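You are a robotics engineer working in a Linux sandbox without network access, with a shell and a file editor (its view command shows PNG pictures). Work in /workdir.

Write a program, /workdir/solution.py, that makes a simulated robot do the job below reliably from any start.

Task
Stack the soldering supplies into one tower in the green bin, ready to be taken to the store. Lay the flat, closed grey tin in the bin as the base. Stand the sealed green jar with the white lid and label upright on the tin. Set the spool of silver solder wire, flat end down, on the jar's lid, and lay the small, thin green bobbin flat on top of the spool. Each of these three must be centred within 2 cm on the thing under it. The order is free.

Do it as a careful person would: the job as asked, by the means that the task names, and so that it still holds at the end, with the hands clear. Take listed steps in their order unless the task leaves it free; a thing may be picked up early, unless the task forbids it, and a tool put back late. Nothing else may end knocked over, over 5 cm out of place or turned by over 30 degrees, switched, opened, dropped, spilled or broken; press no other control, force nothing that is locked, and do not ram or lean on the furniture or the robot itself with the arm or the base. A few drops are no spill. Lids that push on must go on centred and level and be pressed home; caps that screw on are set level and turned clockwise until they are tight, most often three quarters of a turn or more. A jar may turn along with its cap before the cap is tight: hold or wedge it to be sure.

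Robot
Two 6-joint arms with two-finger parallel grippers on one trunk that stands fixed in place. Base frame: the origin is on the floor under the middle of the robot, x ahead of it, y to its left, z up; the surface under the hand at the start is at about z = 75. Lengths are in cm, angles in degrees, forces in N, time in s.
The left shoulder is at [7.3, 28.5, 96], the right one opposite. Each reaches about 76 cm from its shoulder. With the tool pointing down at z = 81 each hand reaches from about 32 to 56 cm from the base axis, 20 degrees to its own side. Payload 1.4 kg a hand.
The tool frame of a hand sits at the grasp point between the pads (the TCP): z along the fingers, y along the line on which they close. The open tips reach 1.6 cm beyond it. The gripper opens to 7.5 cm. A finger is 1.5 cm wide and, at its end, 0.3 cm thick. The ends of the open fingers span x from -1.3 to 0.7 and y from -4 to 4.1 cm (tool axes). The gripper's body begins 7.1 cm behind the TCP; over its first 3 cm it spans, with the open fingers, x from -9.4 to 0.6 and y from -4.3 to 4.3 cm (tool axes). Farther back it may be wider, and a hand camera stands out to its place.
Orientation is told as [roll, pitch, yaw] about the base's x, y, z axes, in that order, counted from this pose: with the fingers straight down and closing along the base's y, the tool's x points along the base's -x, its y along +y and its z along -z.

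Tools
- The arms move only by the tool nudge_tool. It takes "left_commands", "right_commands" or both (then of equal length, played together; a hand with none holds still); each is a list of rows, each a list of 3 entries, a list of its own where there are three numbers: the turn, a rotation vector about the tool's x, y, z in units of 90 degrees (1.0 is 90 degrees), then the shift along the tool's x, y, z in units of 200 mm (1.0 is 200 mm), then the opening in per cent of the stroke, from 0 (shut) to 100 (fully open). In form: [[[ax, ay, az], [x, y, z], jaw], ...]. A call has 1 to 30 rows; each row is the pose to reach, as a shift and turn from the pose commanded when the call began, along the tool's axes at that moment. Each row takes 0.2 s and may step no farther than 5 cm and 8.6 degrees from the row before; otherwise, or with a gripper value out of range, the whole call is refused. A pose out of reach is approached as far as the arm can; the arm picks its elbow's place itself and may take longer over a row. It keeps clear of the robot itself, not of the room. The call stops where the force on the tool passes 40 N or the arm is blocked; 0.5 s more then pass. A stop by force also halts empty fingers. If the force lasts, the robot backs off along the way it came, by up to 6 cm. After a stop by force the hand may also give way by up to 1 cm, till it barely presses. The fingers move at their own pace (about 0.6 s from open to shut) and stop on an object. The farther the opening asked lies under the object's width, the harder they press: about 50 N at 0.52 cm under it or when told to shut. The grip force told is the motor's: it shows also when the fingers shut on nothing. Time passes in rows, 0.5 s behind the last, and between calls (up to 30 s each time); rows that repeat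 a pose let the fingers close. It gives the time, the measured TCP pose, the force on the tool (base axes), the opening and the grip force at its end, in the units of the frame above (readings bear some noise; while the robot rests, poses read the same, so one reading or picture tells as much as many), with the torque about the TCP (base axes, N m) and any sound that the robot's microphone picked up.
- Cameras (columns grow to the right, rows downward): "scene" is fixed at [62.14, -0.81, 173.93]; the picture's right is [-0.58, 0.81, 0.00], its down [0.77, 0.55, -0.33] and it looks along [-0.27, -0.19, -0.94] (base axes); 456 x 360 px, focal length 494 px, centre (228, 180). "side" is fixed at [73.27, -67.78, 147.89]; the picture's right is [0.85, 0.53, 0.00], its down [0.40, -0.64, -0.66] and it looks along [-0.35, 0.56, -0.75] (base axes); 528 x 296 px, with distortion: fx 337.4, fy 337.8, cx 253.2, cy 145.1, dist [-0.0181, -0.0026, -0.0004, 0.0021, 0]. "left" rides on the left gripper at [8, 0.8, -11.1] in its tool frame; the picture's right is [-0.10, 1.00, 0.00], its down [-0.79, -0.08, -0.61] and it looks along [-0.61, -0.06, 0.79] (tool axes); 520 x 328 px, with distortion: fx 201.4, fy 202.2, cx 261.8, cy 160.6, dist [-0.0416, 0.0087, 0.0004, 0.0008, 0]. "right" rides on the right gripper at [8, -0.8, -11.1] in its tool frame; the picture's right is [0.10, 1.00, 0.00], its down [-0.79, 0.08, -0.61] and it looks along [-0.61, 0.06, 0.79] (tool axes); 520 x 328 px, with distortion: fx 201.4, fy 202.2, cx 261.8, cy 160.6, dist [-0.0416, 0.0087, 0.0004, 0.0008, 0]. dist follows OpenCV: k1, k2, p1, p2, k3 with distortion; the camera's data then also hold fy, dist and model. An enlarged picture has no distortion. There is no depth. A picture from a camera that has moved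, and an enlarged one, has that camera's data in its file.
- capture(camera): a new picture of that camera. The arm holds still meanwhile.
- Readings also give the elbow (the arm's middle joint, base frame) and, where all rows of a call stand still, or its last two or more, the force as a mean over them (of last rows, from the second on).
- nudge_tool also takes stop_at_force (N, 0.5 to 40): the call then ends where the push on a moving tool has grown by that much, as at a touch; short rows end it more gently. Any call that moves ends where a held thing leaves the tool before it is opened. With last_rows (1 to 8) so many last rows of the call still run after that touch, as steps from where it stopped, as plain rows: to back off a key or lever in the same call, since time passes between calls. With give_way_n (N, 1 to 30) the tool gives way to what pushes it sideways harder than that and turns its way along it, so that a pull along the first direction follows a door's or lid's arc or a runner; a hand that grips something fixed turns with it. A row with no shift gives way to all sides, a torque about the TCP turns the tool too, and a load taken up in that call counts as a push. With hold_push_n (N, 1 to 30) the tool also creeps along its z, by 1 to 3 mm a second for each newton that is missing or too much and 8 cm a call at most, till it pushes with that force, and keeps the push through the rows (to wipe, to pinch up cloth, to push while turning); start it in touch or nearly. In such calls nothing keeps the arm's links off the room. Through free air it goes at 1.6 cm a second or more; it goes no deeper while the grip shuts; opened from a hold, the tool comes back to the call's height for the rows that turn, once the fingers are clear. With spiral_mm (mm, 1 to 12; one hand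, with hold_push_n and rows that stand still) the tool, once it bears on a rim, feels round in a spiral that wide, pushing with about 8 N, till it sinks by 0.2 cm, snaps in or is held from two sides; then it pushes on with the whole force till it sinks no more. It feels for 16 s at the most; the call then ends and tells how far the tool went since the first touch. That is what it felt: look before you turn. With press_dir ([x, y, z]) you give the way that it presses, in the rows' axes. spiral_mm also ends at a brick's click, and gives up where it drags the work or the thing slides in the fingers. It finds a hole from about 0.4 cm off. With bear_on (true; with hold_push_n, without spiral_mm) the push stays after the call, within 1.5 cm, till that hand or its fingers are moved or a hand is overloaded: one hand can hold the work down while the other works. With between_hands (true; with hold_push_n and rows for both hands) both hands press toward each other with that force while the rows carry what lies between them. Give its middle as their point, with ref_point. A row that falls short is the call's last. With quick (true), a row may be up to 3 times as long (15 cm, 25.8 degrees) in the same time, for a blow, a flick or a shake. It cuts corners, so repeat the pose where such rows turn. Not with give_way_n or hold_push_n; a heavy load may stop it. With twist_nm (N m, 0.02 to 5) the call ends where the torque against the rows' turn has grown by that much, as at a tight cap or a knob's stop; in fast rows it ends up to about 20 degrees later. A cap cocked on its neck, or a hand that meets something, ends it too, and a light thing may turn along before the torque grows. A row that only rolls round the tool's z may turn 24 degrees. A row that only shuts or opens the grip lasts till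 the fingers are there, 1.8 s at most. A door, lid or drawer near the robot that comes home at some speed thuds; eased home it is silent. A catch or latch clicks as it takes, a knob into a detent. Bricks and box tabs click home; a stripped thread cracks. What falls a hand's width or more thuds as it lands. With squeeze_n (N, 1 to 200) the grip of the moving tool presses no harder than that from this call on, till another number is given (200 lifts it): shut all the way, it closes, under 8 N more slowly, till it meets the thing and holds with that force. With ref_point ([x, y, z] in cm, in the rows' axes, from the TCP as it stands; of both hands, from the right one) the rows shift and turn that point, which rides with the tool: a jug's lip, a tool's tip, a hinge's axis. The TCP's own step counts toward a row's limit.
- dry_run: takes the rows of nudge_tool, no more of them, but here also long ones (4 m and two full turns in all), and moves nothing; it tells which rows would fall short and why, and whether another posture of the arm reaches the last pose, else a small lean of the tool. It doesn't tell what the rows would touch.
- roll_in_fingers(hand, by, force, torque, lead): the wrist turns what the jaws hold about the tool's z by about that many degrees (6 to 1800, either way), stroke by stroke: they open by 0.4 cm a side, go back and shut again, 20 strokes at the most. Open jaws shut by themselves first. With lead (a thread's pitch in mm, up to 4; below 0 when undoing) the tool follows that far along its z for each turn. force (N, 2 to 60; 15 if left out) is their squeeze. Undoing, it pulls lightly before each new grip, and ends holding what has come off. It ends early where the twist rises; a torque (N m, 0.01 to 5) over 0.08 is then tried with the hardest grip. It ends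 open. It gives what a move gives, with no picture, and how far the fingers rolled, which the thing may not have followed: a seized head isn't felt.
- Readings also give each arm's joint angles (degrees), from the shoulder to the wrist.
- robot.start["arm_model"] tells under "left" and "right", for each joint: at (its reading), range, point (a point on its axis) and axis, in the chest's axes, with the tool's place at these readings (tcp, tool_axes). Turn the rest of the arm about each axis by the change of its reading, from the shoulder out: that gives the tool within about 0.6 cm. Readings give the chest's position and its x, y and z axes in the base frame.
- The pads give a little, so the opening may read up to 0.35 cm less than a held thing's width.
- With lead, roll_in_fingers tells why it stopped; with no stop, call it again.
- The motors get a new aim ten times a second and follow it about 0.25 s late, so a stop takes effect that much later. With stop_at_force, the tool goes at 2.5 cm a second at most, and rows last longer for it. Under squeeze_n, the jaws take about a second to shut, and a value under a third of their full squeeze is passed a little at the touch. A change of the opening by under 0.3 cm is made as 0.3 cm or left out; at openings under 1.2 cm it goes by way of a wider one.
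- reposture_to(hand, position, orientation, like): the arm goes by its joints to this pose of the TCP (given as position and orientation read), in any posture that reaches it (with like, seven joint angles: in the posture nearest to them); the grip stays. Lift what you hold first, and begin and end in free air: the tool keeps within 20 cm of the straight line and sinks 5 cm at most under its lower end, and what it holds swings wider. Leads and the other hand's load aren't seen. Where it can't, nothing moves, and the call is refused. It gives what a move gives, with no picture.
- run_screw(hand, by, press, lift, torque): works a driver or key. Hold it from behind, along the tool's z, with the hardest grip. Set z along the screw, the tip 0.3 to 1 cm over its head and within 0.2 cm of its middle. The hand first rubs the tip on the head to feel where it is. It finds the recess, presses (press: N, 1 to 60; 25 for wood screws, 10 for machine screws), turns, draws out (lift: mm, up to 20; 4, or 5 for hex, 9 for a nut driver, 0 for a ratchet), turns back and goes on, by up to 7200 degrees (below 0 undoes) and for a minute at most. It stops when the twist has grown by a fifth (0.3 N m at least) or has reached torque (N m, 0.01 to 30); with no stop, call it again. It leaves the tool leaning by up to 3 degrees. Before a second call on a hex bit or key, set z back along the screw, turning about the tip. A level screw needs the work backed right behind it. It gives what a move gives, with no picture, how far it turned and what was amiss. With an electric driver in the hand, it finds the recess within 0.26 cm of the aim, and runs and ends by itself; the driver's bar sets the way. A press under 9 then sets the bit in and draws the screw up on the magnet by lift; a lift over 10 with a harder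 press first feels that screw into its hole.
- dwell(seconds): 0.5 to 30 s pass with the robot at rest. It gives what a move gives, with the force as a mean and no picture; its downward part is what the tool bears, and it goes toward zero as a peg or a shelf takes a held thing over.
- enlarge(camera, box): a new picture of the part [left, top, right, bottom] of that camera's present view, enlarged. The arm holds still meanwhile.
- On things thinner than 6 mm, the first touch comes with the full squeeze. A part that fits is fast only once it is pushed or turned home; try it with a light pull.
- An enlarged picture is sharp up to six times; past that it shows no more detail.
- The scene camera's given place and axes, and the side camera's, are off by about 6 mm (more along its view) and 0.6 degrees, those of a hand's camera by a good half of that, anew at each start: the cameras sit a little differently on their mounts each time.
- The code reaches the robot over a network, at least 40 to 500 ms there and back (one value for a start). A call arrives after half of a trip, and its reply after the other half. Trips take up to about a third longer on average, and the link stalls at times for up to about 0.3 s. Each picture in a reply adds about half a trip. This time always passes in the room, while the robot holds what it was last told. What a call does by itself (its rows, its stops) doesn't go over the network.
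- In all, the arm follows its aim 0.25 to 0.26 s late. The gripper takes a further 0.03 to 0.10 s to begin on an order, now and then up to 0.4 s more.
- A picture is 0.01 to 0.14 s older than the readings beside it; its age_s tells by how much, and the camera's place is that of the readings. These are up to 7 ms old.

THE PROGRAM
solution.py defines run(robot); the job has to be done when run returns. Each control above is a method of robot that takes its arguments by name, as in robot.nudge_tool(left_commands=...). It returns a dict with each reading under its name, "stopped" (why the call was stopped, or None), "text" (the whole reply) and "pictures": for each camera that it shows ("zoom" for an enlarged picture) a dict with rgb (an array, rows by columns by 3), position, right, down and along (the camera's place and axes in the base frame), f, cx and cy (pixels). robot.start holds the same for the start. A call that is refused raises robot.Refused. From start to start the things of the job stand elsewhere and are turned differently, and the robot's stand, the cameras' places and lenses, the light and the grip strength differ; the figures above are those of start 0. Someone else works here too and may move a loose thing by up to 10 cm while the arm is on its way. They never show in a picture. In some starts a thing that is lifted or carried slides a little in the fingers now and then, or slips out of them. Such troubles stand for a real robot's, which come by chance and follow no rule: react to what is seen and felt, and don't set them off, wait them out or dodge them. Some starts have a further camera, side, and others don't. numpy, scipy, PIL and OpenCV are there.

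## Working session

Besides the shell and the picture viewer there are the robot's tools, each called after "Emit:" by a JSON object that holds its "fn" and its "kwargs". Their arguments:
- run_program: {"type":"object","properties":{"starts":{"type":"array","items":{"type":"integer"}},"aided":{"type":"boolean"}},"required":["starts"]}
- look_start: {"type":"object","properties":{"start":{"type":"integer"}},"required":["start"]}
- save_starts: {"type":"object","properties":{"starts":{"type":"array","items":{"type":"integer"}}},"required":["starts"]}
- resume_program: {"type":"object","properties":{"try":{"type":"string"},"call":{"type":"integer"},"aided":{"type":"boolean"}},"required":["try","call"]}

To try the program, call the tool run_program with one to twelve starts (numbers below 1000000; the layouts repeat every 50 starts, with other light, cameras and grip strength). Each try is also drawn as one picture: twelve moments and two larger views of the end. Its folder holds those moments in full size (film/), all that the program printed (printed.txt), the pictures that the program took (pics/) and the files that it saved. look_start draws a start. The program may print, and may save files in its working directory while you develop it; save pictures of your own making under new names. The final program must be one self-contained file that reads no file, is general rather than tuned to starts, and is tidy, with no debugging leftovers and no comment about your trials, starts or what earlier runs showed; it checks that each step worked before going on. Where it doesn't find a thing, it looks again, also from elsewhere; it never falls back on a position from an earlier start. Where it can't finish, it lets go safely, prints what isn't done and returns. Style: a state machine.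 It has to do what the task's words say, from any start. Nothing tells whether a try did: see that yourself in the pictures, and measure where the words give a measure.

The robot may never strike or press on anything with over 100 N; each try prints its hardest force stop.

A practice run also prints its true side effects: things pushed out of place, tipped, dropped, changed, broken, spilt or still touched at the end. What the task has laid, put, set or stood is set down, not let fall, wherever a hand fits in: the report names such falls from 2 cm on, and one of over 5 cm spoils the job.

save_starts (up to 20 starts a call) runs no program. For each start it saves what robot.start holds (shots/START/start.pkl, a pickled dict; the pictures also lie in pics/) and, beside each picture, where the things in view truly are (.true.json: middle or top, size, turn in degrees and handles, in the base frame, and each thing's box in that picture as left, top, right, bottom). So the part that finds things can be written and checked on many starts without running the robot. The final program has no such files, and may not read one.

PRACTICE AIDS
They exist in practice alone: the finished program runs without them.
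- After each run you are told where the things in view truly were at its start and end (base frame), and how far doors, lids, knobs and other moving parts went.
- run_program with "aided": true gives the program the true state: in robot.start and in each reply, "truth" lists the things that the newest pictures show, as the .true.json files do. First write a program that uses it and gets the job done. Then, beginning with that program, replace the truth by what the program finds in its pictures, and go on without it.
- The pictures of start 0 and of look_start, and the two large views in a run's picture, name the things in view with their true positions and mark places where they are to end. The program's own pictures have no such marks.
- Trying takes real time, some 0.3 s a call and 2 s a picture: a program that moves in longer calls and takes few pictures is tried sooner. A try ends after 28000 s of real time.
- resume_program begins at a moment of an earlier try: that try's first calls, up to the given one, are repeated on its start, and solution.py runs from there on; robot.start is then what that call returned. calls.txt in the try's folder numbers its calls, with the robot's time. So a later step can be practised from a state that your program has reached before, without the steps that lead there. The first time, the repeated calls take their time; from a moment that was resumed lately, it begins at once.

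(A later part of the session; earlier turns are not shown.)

Emit:
{"fn": "run_program", "kwargs": {"starts": [1103,2207,3312,4416,5521,6625,7729,8833,9938,10142,11246,12349]}}

```text
start 1103: the program ran to its end; ended at 293 s after 190 calls; force stops 0; side effects: none; picture: runs/023_start1103/film.png
truly, at the start (base frame, cm): desiccant tin middle [61.1, -21.4, 75.7], turned -136.0 degrees; green pass bin 901 top [69.4, 5.0, 75.4], turned -86.0 degrees; cold paste jar middle [51.4, 3.0, 78.0], turned -30.0 degrees; solder spool middle [47.4, 15.0, 77.0], turned -133.0 degrees; solder wick bobbin middle [47.9, -7.0, 75.4], turned -153.0 degrees; lid middle [51.4, 3.0, 80.6], turned -30.0 degrees; pin headers box middle [50.0, -70.0, 78.0], turned -60.0 degrees; green pass bin middle [69.4, 5.0, 78.0], turned -86.0 degrees
truly, at the end (base frame, cm): desiccant tin middle [65.5, 3.2, 76.1], turned -119.0 degrees; green pass bin 901 top [66.9, 3.3, 75.4], turned -89.0 degrees; cold paste jar middle [65.5, 3.0, 79.8], turned -36.0 degrees; solder spool middle [65.5, 2.9, 85.1], turned -103.0 degrees; solder wick bobbin middle [65.5, 3.2, 87.6], turned -138.0 degrees; pin headers box middle [50.0, -70.0, 78.0], turned -60.0 degrees; small transformer middle [64.2, 43.5, 77.7], turned -79.0 degrees; black antistatic tray middle [64.4, 40.0, 76.2], turned -83.0 degrees; small transformer middle [64.7, 36.6, 77.7], turned -88.0 degrees
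right hand, bobbin: put it down at a better place
right hand, jar: put it down at a better place
right hand, bin: slide it along the bench
right hand, tin: put it down at a better place
right hand, tin: set it on the tower
right hand, jar: set it on the tower
left hand, spool: set it on the tower
left hand, bobbin: set it on the tower
left hand, bin: slide it along the bench
The tower stands in the bin.

start 2207: the program ran to its end; ended at 161 s after 106 calls; force stops 0; side effects: none; picture: runs/023_start2207/film.png
truly, at the start (base frame, cm): desiccant tin middle [52.1, -16.1, 75.7], turned 91.0 degrees; green pass bin 901 top [55.3, 5.0, 75.4], turned -86.0 degrees; cold paste jar middle [37.3, 3.0, 78.0], turned -30.0 degrees; solder spool middle [36.7, 16.6, 77.0], turned 132.0 degrees; solder wick bobbin middle [41.0, -13.1, 75.4], turned -162.0 degrees; lid middle [37.3, 3.0, 80.6], turned -30.0 degrees; small transformer middle [50.6, 36.6, 77.7], turned -88.0 degrees; green pass bin middle [55.3, 5.0, 78.0], turned -86.0 degrees; black antistatic tray middle [50.3, 40.0, 76.2], turned -83.0 degrees; small transformer middle [50.1, 43.5, 77.7], turned -79.0 degrees; pin headers box middle [55.0, -70.0, 78.0], turned -60.0 degrees
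truly, at the end (base frame, cm): desiccant tin middle [53.5, 5.0, 76.1], turned 55.0 degrees; green pass bin 901 top [55.3, 5.0, 75.4], turned -86.0 degrees; cold paste jar middle [53.3, 4.8, 79.8], turned -40.0 degrees; solder spool middle [53.0, 4.5, 85.1], turned 111.0 degrees; solder wick bobbin middle [52.8, 4.3, 87.6], turned -152.0 degrees; small transformer middle [50.1, 43.5, 77.7], turned -79.0 degrees; black antistatic tray middle [50.3, 40.0, 76.2], turned -83.0 degrees; small transformer middle [50.6, 36.6, 77.7], turned -88.0 degrees; pin headers box middle [55.0, -70.0, 78.0], turned -60.0 degrees
right hand, tin: set it on the tower
right hand, jar: set it on the tower
right hand, spool: set it on the tower
right hand, bobbin: set it on the tower
The tower stands in the bin.

start 3312: the program ran to its end; ended at 157 s after 107 calls; force stops 0; side effects: none; picture: runs/023_start3312/film.png
truly, at the start (base frame, cm): desiccant tin middle [35.9, 13.1, 75.7], turned -54.0 degrees; green pass bin 901 top [50.0, 29.6, 75.4], turned -86.0 degrees; cold paste jar middle [32.0, 27.6, 78.0], turned -30.0 degrees; solder spool middle [23.8, 36.9, 77.0], turned 157.0 degrees; solder wick bobbin middle [32.8, 2.6, 75.4], turned -85.0 degrees; lid middle [32.0, 27.6, 80.6], turned -30.0 degrees; green pass bin middle [50.0, 29.6, 78.0], turned -86.0 degrees; small transformer middle [45.3, 61.2, 77.7], turned -88.0 degrees; black antistatic tray middle [45.0, 64.6, 76.2], turned -83.0 degrees
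truly, at the end (base frame, cm): desiccant tin middle [48.3, 29.3, 76.1], turned 4.0 degrees; green pass bin 901 top [50.0, 29.5, 75.4], turned -86.0 degrees; cold paste jar middle [48.1, 29.4, 79.8], turned -11.0 degrees; solder spool middle [48.0, 29.0, 85.1], turned 76.0 degrees; solder wick bobbin middle [47.7, 29.1, 87.6], turned -42.0 degrees; small transformer middle [45.3, 61.2, 77.7], turned -88.0 degrees; pin headers box middle [45.0, -65.0, 78.0], turned -60.0 degrees; black antistatic tray middle [45.0, 64.6, 76.2], turned -83.0 degrees; small transformer middle [44.8, 68.1, 77.7], turned -79.0 degrees; lid middle [48.1, 29.4, 82.4], turned -11.0 degrees; green pass bin middle [50.0, 29.5, 78.0], turned -86.0 degrees
left hand, tin: set it on the tower
left hand, jar: set it on the tower
left hand, spool: set it on the tower
left hand, bobbin: set it on the tower
The tower stands in the bin.

start 4416: the program ran to its end; ended at 214 s after 150 calls; force stops 0; side effects: none; picture: runs/023_start4416/film.png
truly, at the start (base frame, cm): desiccant tin middle [62.9, -16.9, 75.7], turned 9.0 degrees; green pass bin 901 top [60.0, 9.2, 75.4], turned -86.0 degrees; cold paste jar middle [42.0, 7.2, 78.0], turned -30.0 degrees; solder spool middle [37.3, 29.3, 77.0], turned 176.0 degrees; solder wick bobbin middle [39.1, -2.6, 75.4], turned 122.0 degrees; lid middle [42.0, 7.2, 80.6], turned -30.0 degrees; green pass bin middle [60.0, 9.2, 78.0], turned -86.0 degrees; small transformer middle [55.3, 40.8, 77.7], turned -88.0 degrees; black antistatic tray middle [55.0, 44.2, 76.2], turned -83.0 degrees; small transformer middle [54.8, 47.7, 77.7], turned -79.0 degrees
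truly, at the end (base frame, cm): desiccant tin middle [58.3, 9.1, 76.1], turned -46.0 degrees; green pass bin 901 top [60.0, 9.2, 75.4], turned -86.0 degrees; cold paste jar middle [57.8, 9.6, 79.8], turned -19.0 degrees; solder spool middle [57.5, 9.6, 85.1], turned 115.0 degrees; solder wick bobbin middle [57.5, 9.7, 87.6], turned 145.0 degrees; small transformer middle [54.8, 47.7, 77.7], turned -79.0 degrees; small transformer middle [55.3, 40.8, 77.7], turned -88.0 degrees; black antistatic tray middle [55.0, 44.2, 76.2], turned -83.0 degrees; pin headers box middle [55.0, -75.0, 78.0], turned -60.0 degrees
right hand, tin: put it down at a better place
left hand, tin: set it on the tower
left hand, jar: set it on the tower
left hand, spool: set it on the tower
GRASP: the left arm stopped in row 7 (left hand): the held thing left the tool; the commanded pose is now the measured one
left hand, spool: set it on the tower
left hand, bobbin: set it on the tower
The tower stands in the bin.

start 5521: the program ran to its end; ended at 190 s after 134 calls; force stops 0; side effects: none; picture: runs/023_start5521/film.png
truly, at the start (base frame, cm): desiccant tin middle [71.0, -27.6, 75.7], turned -158.0 degrees; green pass bin 901 top [60.0, -7.5, 75.4], turned -86.0 degrees; cold paste jar middle [42.0, -9.5, 78.0], turned -30.0 degrees; solder spool middle [36.9, 12.3, 77.0], turned -12.0 degrees; solder wick bobbin middle [38.6, -34.0, 75.4], turned 158.0 degrees; lid middle [42.0, -9.5, 80.6], turned -30.0 degrees; small transformer middle [55.3, 24.1, 77.7], turned -88.0 degrees; black antistatic tray middle [55.0, 27.5, 76.2], turned -83.0 degrees; small transformer middle [54.8, 31.0, 77.7], turned -79.0 degrees; green pass bin middle [60.0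, -7.5, 78.0], turned -86.0 degrees
truly, at the end (base frame, cm): desiccant tin middle [58.3, -7.4, 76.1], turned -175.0 degrees; green pass bin 901 top [60.0, -7.5, 75.4], turned -86.0 degrees; cold paste jar middle [58.2, -7.6, 79.8], turned -36.0 degrees; solder spool middle [58.0, -7.7, 85.1], turned -42.0 degrees; solder wick bobbin middle [58.0, -7.6, 87.6], turned 180.0 degrees; pin headers box middle [55.0, -65.0, 78.0], turned -60.0 degrees; small transformer middle [54.8, 31.0, 77.7], turned -79.0 degrees; black antistatic tray middle [55.0, 27.5, 76.2], turned -83.0 degrees; small transformer middle [55.3, 24.1, 77.7], turned -88.0 degrees
right hand, tin: put it down at a better place
right hand, tin: set it on the tower
right hand, jar: set it on the tower
right hand, spool: set it on the tower
right hand, bobbin: set it on the tower
right hand, bobbin: set it on the tower
The tower stands in the bin.

start 6625: the program ran to its end; ended at 226 s after 113 calls; force stops 0; side effects: none; picture: runs/023_start6625/film.png
truly, at the start (base frame, cm): desiccant tin middle [54.1, -2.7, 75.7], turned 119.0 degrees; green pass bin 901 top [50.0, 20.7, 75.4], turned -86.0 degrees; cold paste jar middle [32.0, 18.7, 78.0], turned -30.0 degrees; solder spool middle [38.7, 34.7, 77.0], turned 87.0 degrees; solder wick bobbin middle [24.6, 2.6, 75.4], turned -23.0 degrees; lid middle [32.0, 18.7, 80.6], turned -30.0 degrees; small transformer middle [45.3, 52.3, 77.7], turned -88.0 degrees; green pass bin middle [50.0, 20.7, 78.0], turned -86.0 degrees; black antistatic tray middle [45.0, 55.7, 76.2], turned -83.0 degrees; small transformer middle [44.8, 59.2, 77.7], turned -79.0 degrees; pin headers box middle [45.0, -70.0, 78.0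], turned -60.0 degrees
truly, at the end (base frame, cm): desiccant tin middle [50.5, 20.8, 76.1], turned 174.0 degrees; green pass bin 901 top [50.0, 20.7, 75.4], turned -86.0 degrees; cold paste jar middle [50.1, 20.9, 79.8], turned -4.0 degrees; solder spool middle [49.9, 20.7, 85.1], turned 8.0 degrees; solder wick bobbin middle [49.8, 20.9, 87.6], turned 34.0 degrees; small transformer middle [45.3, 52.3, 77.7], turned -88.0 degrees; small transformer middle [44.8, 59.2, 77.7], turned -79.0 degrees; black antistatic tray middle [45.0, 55.7, 76.2], turned -83.0 degrees; pin headers box middle [45.0, -70.0, 78.0], turned -60.0 degrees; lid middle [50.1, 20.9, 82.4], turned -4.0 degrees; green pass bin middle [50.0, 20.7, 78.0], turned -86.0 degrees
right hand, tin: push it to where it can be gripped
left hand, tin: set it on the tower
left hand, jar: set it on the tower
left hand, spool: set it on the tower
left hand, bobbin: set it on the tower
The tower stands in the bin.

start 7729: the program ran to its end; ended at 278 s after 176 calls; force stops 0; side effects: none; picture: runs/023_start7729/film.png
truly, at the start (base frame, cm): desiccant tin middle [57.0, -19.0, 75.7], turned 26.0 degrees; green pass bin 901 top [67.2, 5.0, 75.4], turned -86.0 degrees; cold paste jar middle [49.2, 3.0, 78.0], turned -30.0 degrees; solder spool middle [50.2, 20.1, 77.0], turned -60.0 degrees; solder wick bobbin middle [39.7, -14.1, 75.4], turned -91.0 degrees; lid middle [49.2, 3.0, 80.6], turned -30.0 degrees; pin headers box middle [50.0, -70.0, 78.0], turned -60.0 degrees
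truly, at the end (base frame, cm): desiccant tin middle [61.2, 4.4, 76.1], turned 3.0 degrees; green pass bin 901 top [64.6, 4.4, 75.4], turned -87.0 degrees; cold paste jar middle [60.9, 4.6, 79.8], turned 13.0 degrees; solder spool middle [60.6, 4.6, 85.1], turned -57.0 degrees; solder wick bobbin middle [60.6, 4.8, 87.6], turned -48.0 degrees; pin headers box middle [50.0, -70.0, 78.0], turned -60.0 degrees; small transformer middle [62.0, 43.5, 77.7], turned -79.0 degrees; black antistatic tray middle [62.2, 40.0, 76.2], turned -83.0 degrees; small transformer middle [62.5, 36.6, 77.7], turned -88.0 degrees
right hand, bin: slide it along the bench
right hand, jar: put it down at a better place
right hand, tin: put it down at a better place
right hand, tin: put it down at a better place
left hand, tin: set it on the tower
left hand, jar: set it on the tower
left hand, spool: set it on the tower
left hand, bobbin: set it on the tower
The tower stands in the bin.

start 8833: the program ran to its end; ended at 354 s after 199 calls; force stops 0; side effects: none; picture: runs/023_start8833/film.png
truly, at the start (base frame, cm): desiccant tin middle [64.3, -24.6, 75.7], turned 118.0 degrees; green pass bin 901 top [69.1, 0.0, 75.4], turned -86.0 degrees; cold paste jar middle [51.1, -2.0, 78.0], turned -30.0 degrees; solder spool middle [44.1, 19.7, 77.0], turned 148.0 degrees; solder wick bobbin middle [38.9, -12.0, 75.4], turned -97.0 degrees; lid middle [51.1, -2.0, 80.6], turned -30.0 degrees; pin headers box middle [50.0, -75.0, 78.0], turned -60.0 degrees; green pass bin middle [69.1, 0.0, 78.0], turned -86.0 degrees; small transformer middle [64.4, 31.6, 77.7], turned -88.0 degrees
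truly, at the end (base frame, cm): desiccant tin middle [64.7, -0.1, 76.1], turned -176.0 degrees; green pass bin 901 top [66.4, -0.2, 75.4], turned -86.0 degrees; cold paste jar middle [64.5, -0.3, 79.8], turned -87.0 degrees; solder spool middle [64.4, -0.3, 85.1], turned 135.0 degrees; solder wick bobbin middle [64.2, -0.5, 87.6], turned -95.0 degrees; pin headers box middle [50.0, -75.0, 78.0], turned -60.0 degrees; small transformer middle [63.9, 38.5, 77.7], turned -79.0 degrees; black antistatic tray middle [64.1, 35.0, 76.2], turned -83.0 degrees
right hand, jar: put it down at a better place
right hand, bin: slide it along the bench
right hand, tin: push it to where it can be gripped
right hand, tin: set it on the tower
right hand, jar: set it on the tower
GRASP: the right arm stopped in row 8 (right hand): the held thing left the tool; the commanded pose is now the measured one
right hand, jar: set it on the tower
left hand, spool: set it on the tower
left hand, spool: set it on the tower
right hand, bobbin: set it on the tower
right hand, bin: slide it along the bench
The tower stands in the bin.

start 9938: the program ran to its end; ended at 200 s after 130 calls; force stops 0; side effects: none; picture: runs/023_start9938/film.png
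truly, at the start (base frame, cm): desiccant tin middle [55.0, 3.9, 75.7], turned -125.0 degrees; green pass bin 901 top [55.0, 22.8, 75.4], turned -86.0 degrees; cold paste jar middle [37.0, 20.8, 78.0], turned -30.0 degrees; solder spool middle [28.8, 39.4, 77.0], turned -67.0 degrees; solder wick bobbin middle [45.1, 7.7, 75.4], turned -161.0 degrees; lid middle [37.0, 20.8, 80.6], turned -30.0 degrees; green pass bin middle [55.0, 22.8, 78.0], turned -86.0 degrees; black antistatic tray middle [50.0, 57.8, 76.2], turned -83.0 degrees; small transformer middle [49.8, 61.3, 77.7], turned -79.0 degrees; pin headers box middle [50.0, -70.0, 78.0], turned -60.0 degrees
truly, at the end (base frame, cm): desiccant tin middle [53.6, 22.8, 76.1], turned 124.0 degrees; green pass bin 901 top [55.1, 22.8, 75.4], turned -86.0 degrees; cold paste jar middle [53.5, 23.0, 79.8], turned -22.0 degrees; solder spool middle [53.2, 22.8, 85.1], turned -133.0 degrees; solder wick bobbin middle [52.9, 23.0, 87.6], turned -110.0 degrees; black antistatic tray middle [50.0, 57.8, 76.2], turned -83.0 degrees; pin headers box middle [50.0, -70.0, 78.0], turned -60.0 degrees; lid middle [53.5, 23.0, 82.4], turned -22.0 degrees; green pass bin middle [55.1, 22.8, 78.0], turned -86.0 degrees
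right hand, tin: put it down at a better place
left hand, tin: set it on the tower
left hand, jar: set it on the tower
left hand, spool: set it on the tower
left hand, bobbin: set it on the tower
The tower stands in the bin.

start 10142: the program ran to its end; ended at 197 s after 119 calls; force stops 0; side effects: none; picture: runs/023_start10142/film.png
truly, at the start (base frame, cm): desiccant tin middle [57.8, -29.2, 75.7], turned 168.0 degrees; green pass bin 901 top [60.0, -14.5, 75.4], turned -86.0 degrees; cold paste jar middle [42.0, -16.5, 78.0], turned -30.0 degrees; solder spool middle [40.3, -3.2, 77.0], turned -42.0 degrees; solder wick bobbin middle [45.9, -38.2, 75.4], turned -61.0 degrees; lid middle [42.0, -16.5, 80.6], turned -30.0 degrees; small transformer middle [55.3, 17.1, 77.7], turned -88.0 degrees; green pass bin middle [60.0, -14.5, 78.0], turned -86.0 degrees; black antistatic tray middle [55.0, 20.5, 76.2], turned -83.0 degrees; small transformer middle [54.8, 24.0, 77.7], turned -79.0 degrees
truly, at the end (base frame, cm): desiccant tin middle [58.4, -14.6, 76.1], turned -176.0 degrees; green pass bin 901 top [60.0, -14.5, 75.4], turned -86.0 degrees; cold paste jar middle [58.3, -14.9, 79.8], turned -34.0 degrees; solder spool middle [58.2, -15.2, 85.1], turned -60.0 degrees; solder wick bobbin middle [58.1, -15.3, 87.6], turned -35.0 degrees; pin headers box middle [55.0, -70.0, 78.0], turned -60.0 degrees; small transformer middle [54.8, 24.0, 77.7], turned -79.0 degrees
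right hand, tin: push it to where it can be gripped
right hand, tin: set it on the tower
right hand, jar: set it on the tower
right hand, spool: set it on the tower
right hand, bobbin: set it on the tower
The tower stands in the bin.

start 11246: the program ran to its end; ended at 243 s after 147 calls; force stops 0; side effects: none; picture: runs/023_start11246/film.png
truly, at the start (base frame, cm): desiccant tin middle [65.3, -34.5, 75.7], turned -38.0 degrees; green pass bin 901 top [55.0, -14.0, 75.4], turned -86.0 degrees; cold paste jar middle [37.0, -16.0, 78.0], turned -30.0 degrees; solder spool middle [30.8, 5.7, 77.0], turned -153.0 degrees; solder wick bobbin middle [27.9, -28.5, 75.4], turned 177.0 degrees; lid middle [37.0, -16.0, 80.6], turned -30.0 degrees; small transformer middle [50.3, 17.6, 77.7], turned -88.0 degrees; green pass bin middle [55.0, -14.0, 78.0], turned -86.0 degrees; black antistatic tray middle [50.0, 21.0, 76.2], turned -83.0 degrees; small transformer middle [49.8, 24.5, 77.7], turned -79.0 degrees
truly, at the end (base frame, cm): desiccant tin middle [53.4, -14.0, 76.1], turned 55.0 degrees; green pass bin 901 top [55.0, -14.0, 75.4], turned -86.0 degrees; cold paste jar middle [53.2, -14.2, 79.8], turned -36.0 degrees; solder spool middle [53.1, -14.4, 85.1], turned 171.0 degrees; solder wick bobbin middle [52.9, -14.4, 87.6], turned -165.0 degrees; pin headers box middle [50.0, -70.0, 78.0], turned -60.0 degrees; small transformer middle [49.8, 24.5, 77.7], turned -79.0 degrees; black antistatic tray middle [50.0, 21.0, 76.2], turned -83.0 degrees; small transformer middle [50.3, 17.6, 77.7], turned -88.0 degrees
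right hand, tin: push it to where it can be gripped
right hand, tin: put it down at a better place
right hand, tin: set it on the tower
right hand, jar: set it on the tower
right hand, spool: set it on the tower
right hand, bobbin: set it on the tower
right hand, bobbin: set it on the tower
The tower stands in the bin.

start 12349: the program ran to its end; ended at 221 s after 125 calls; force stops 0; side effects: none; picture: runs/023_start12349/film.png
truly, at the start (base frame, cm): desiccant tin middle [50.6, -14.2, 75.7], turned 180.0 degrees; green pass bin 901 top [55.0, 14.9, 75.4], turned -86.0 degrees; cold paste jar middle [37.0, 12.9, 78.0], turned -30.0 degrees; solder spool middle [38.7, 26.0, 77.0], turned 139.0 degrees; solder wick bobbin middle [42.4, -5.6, 75.4], turned -38.0 degrees; lid middle [37.0, 12.9, 80.6], turned -30.0 degrees; green pass bin middle [55.0, 14.9, 78.0], turned -86.0 degrees; small transformer middle [50.3, 46.5, 77.7], turned -88.0 degrees; pin headers box middle [50.0, -65.0, 78.0], turned -60.0 degrees; black antistatic tray middle [50.0, 49.9, 76.2], turned -83.0 degrees; small transformer middle [49.8, 53.4, 77.7], turned -79.0 degrees
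truly, at the end (base frame, cm): desiccant tin middle [55.3, 15.0, 76.1], turned 174.0 degrees; green pass bin 901 top [55.0, 14.9, 75.4], turned -86.0 degrees; cold paste jar middle [55.2, 15.1, 79.8], turned -21.0 degrees; solder spool middle [55.0, 15.0, 85.1], turned 128.0 degrees; solder wick bobbin middle [54.8, 15.2, 87.6], turned -11.0 degrees; small transformer middle [49.8, 53.4, 77.7], turned -79.0 degrees; small transformer middle [50.3, 46.5, 77.7], turned -88.0 degrees; black antistatic tray middle [50.0, 49.9, 76.2], turned -83.0 degrees; pin headers box middle [50.0, -65.0, 78.0], turned -60.0 degrees
right hand, tin: put it down at a better place
CARRY: the right arm stopped in row 8 (right hand): the held thing left the tool; the commanded pose is now the measured one
left hand, tin: set it on the tower
left hand, jar: set it on the tower
left hand, spool: set it on the tower
left hand, bobbin: set it on the tower
The tower stands in the bin.
```

```bash
cd /workdir && ls runs/023_start1103 runs/023_start1103/film | head -40; cat > ends.py <<'E'
import sys,glob
from PIL import Image,ImageDraw
ds=sorted(glob.glob('runs/%s_start*'%sys.argv[1]),key=lambda d:int(d.split('start')[1]))
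W,H=507,400
im=Image.new('RGB',(W*4,H*((len(ds)+3)//4)))
for i,d in enumerate(ds):
    ps=sorted(p for p in glob.glob(d+'/pics/*.png') if 'left' in p.split('/')[-1] or 'right' in p.split('/')[-1])
    a=Image.open(ps[-1]).convert('RGB').crop((100,0,420,252)).resize((W,H));ImageDraw.Draw(a).text((4,4),d.split('_')[1]+' '+ps[-1].split('/')[-1],fill=(255,0,0))
    im.paste(a,(W*(i%4),H*(i//4)))
im.save('pics/ends_%s.png'%sys.argv[1])
E
python3 ends.py 023
```

```text
runs/023_start1103:
calls.txt
film
film.png
pics
printed.txt
solution.py

runs/023_start1103/film:
00_0s.png
01_12s.png
02_41s.png
03_58s.png
04_75s.png
05_100s.png
06_126s.png
07_151s.png
08_179s.png
09_213s.png
10_264s.png
11_293s.png
```

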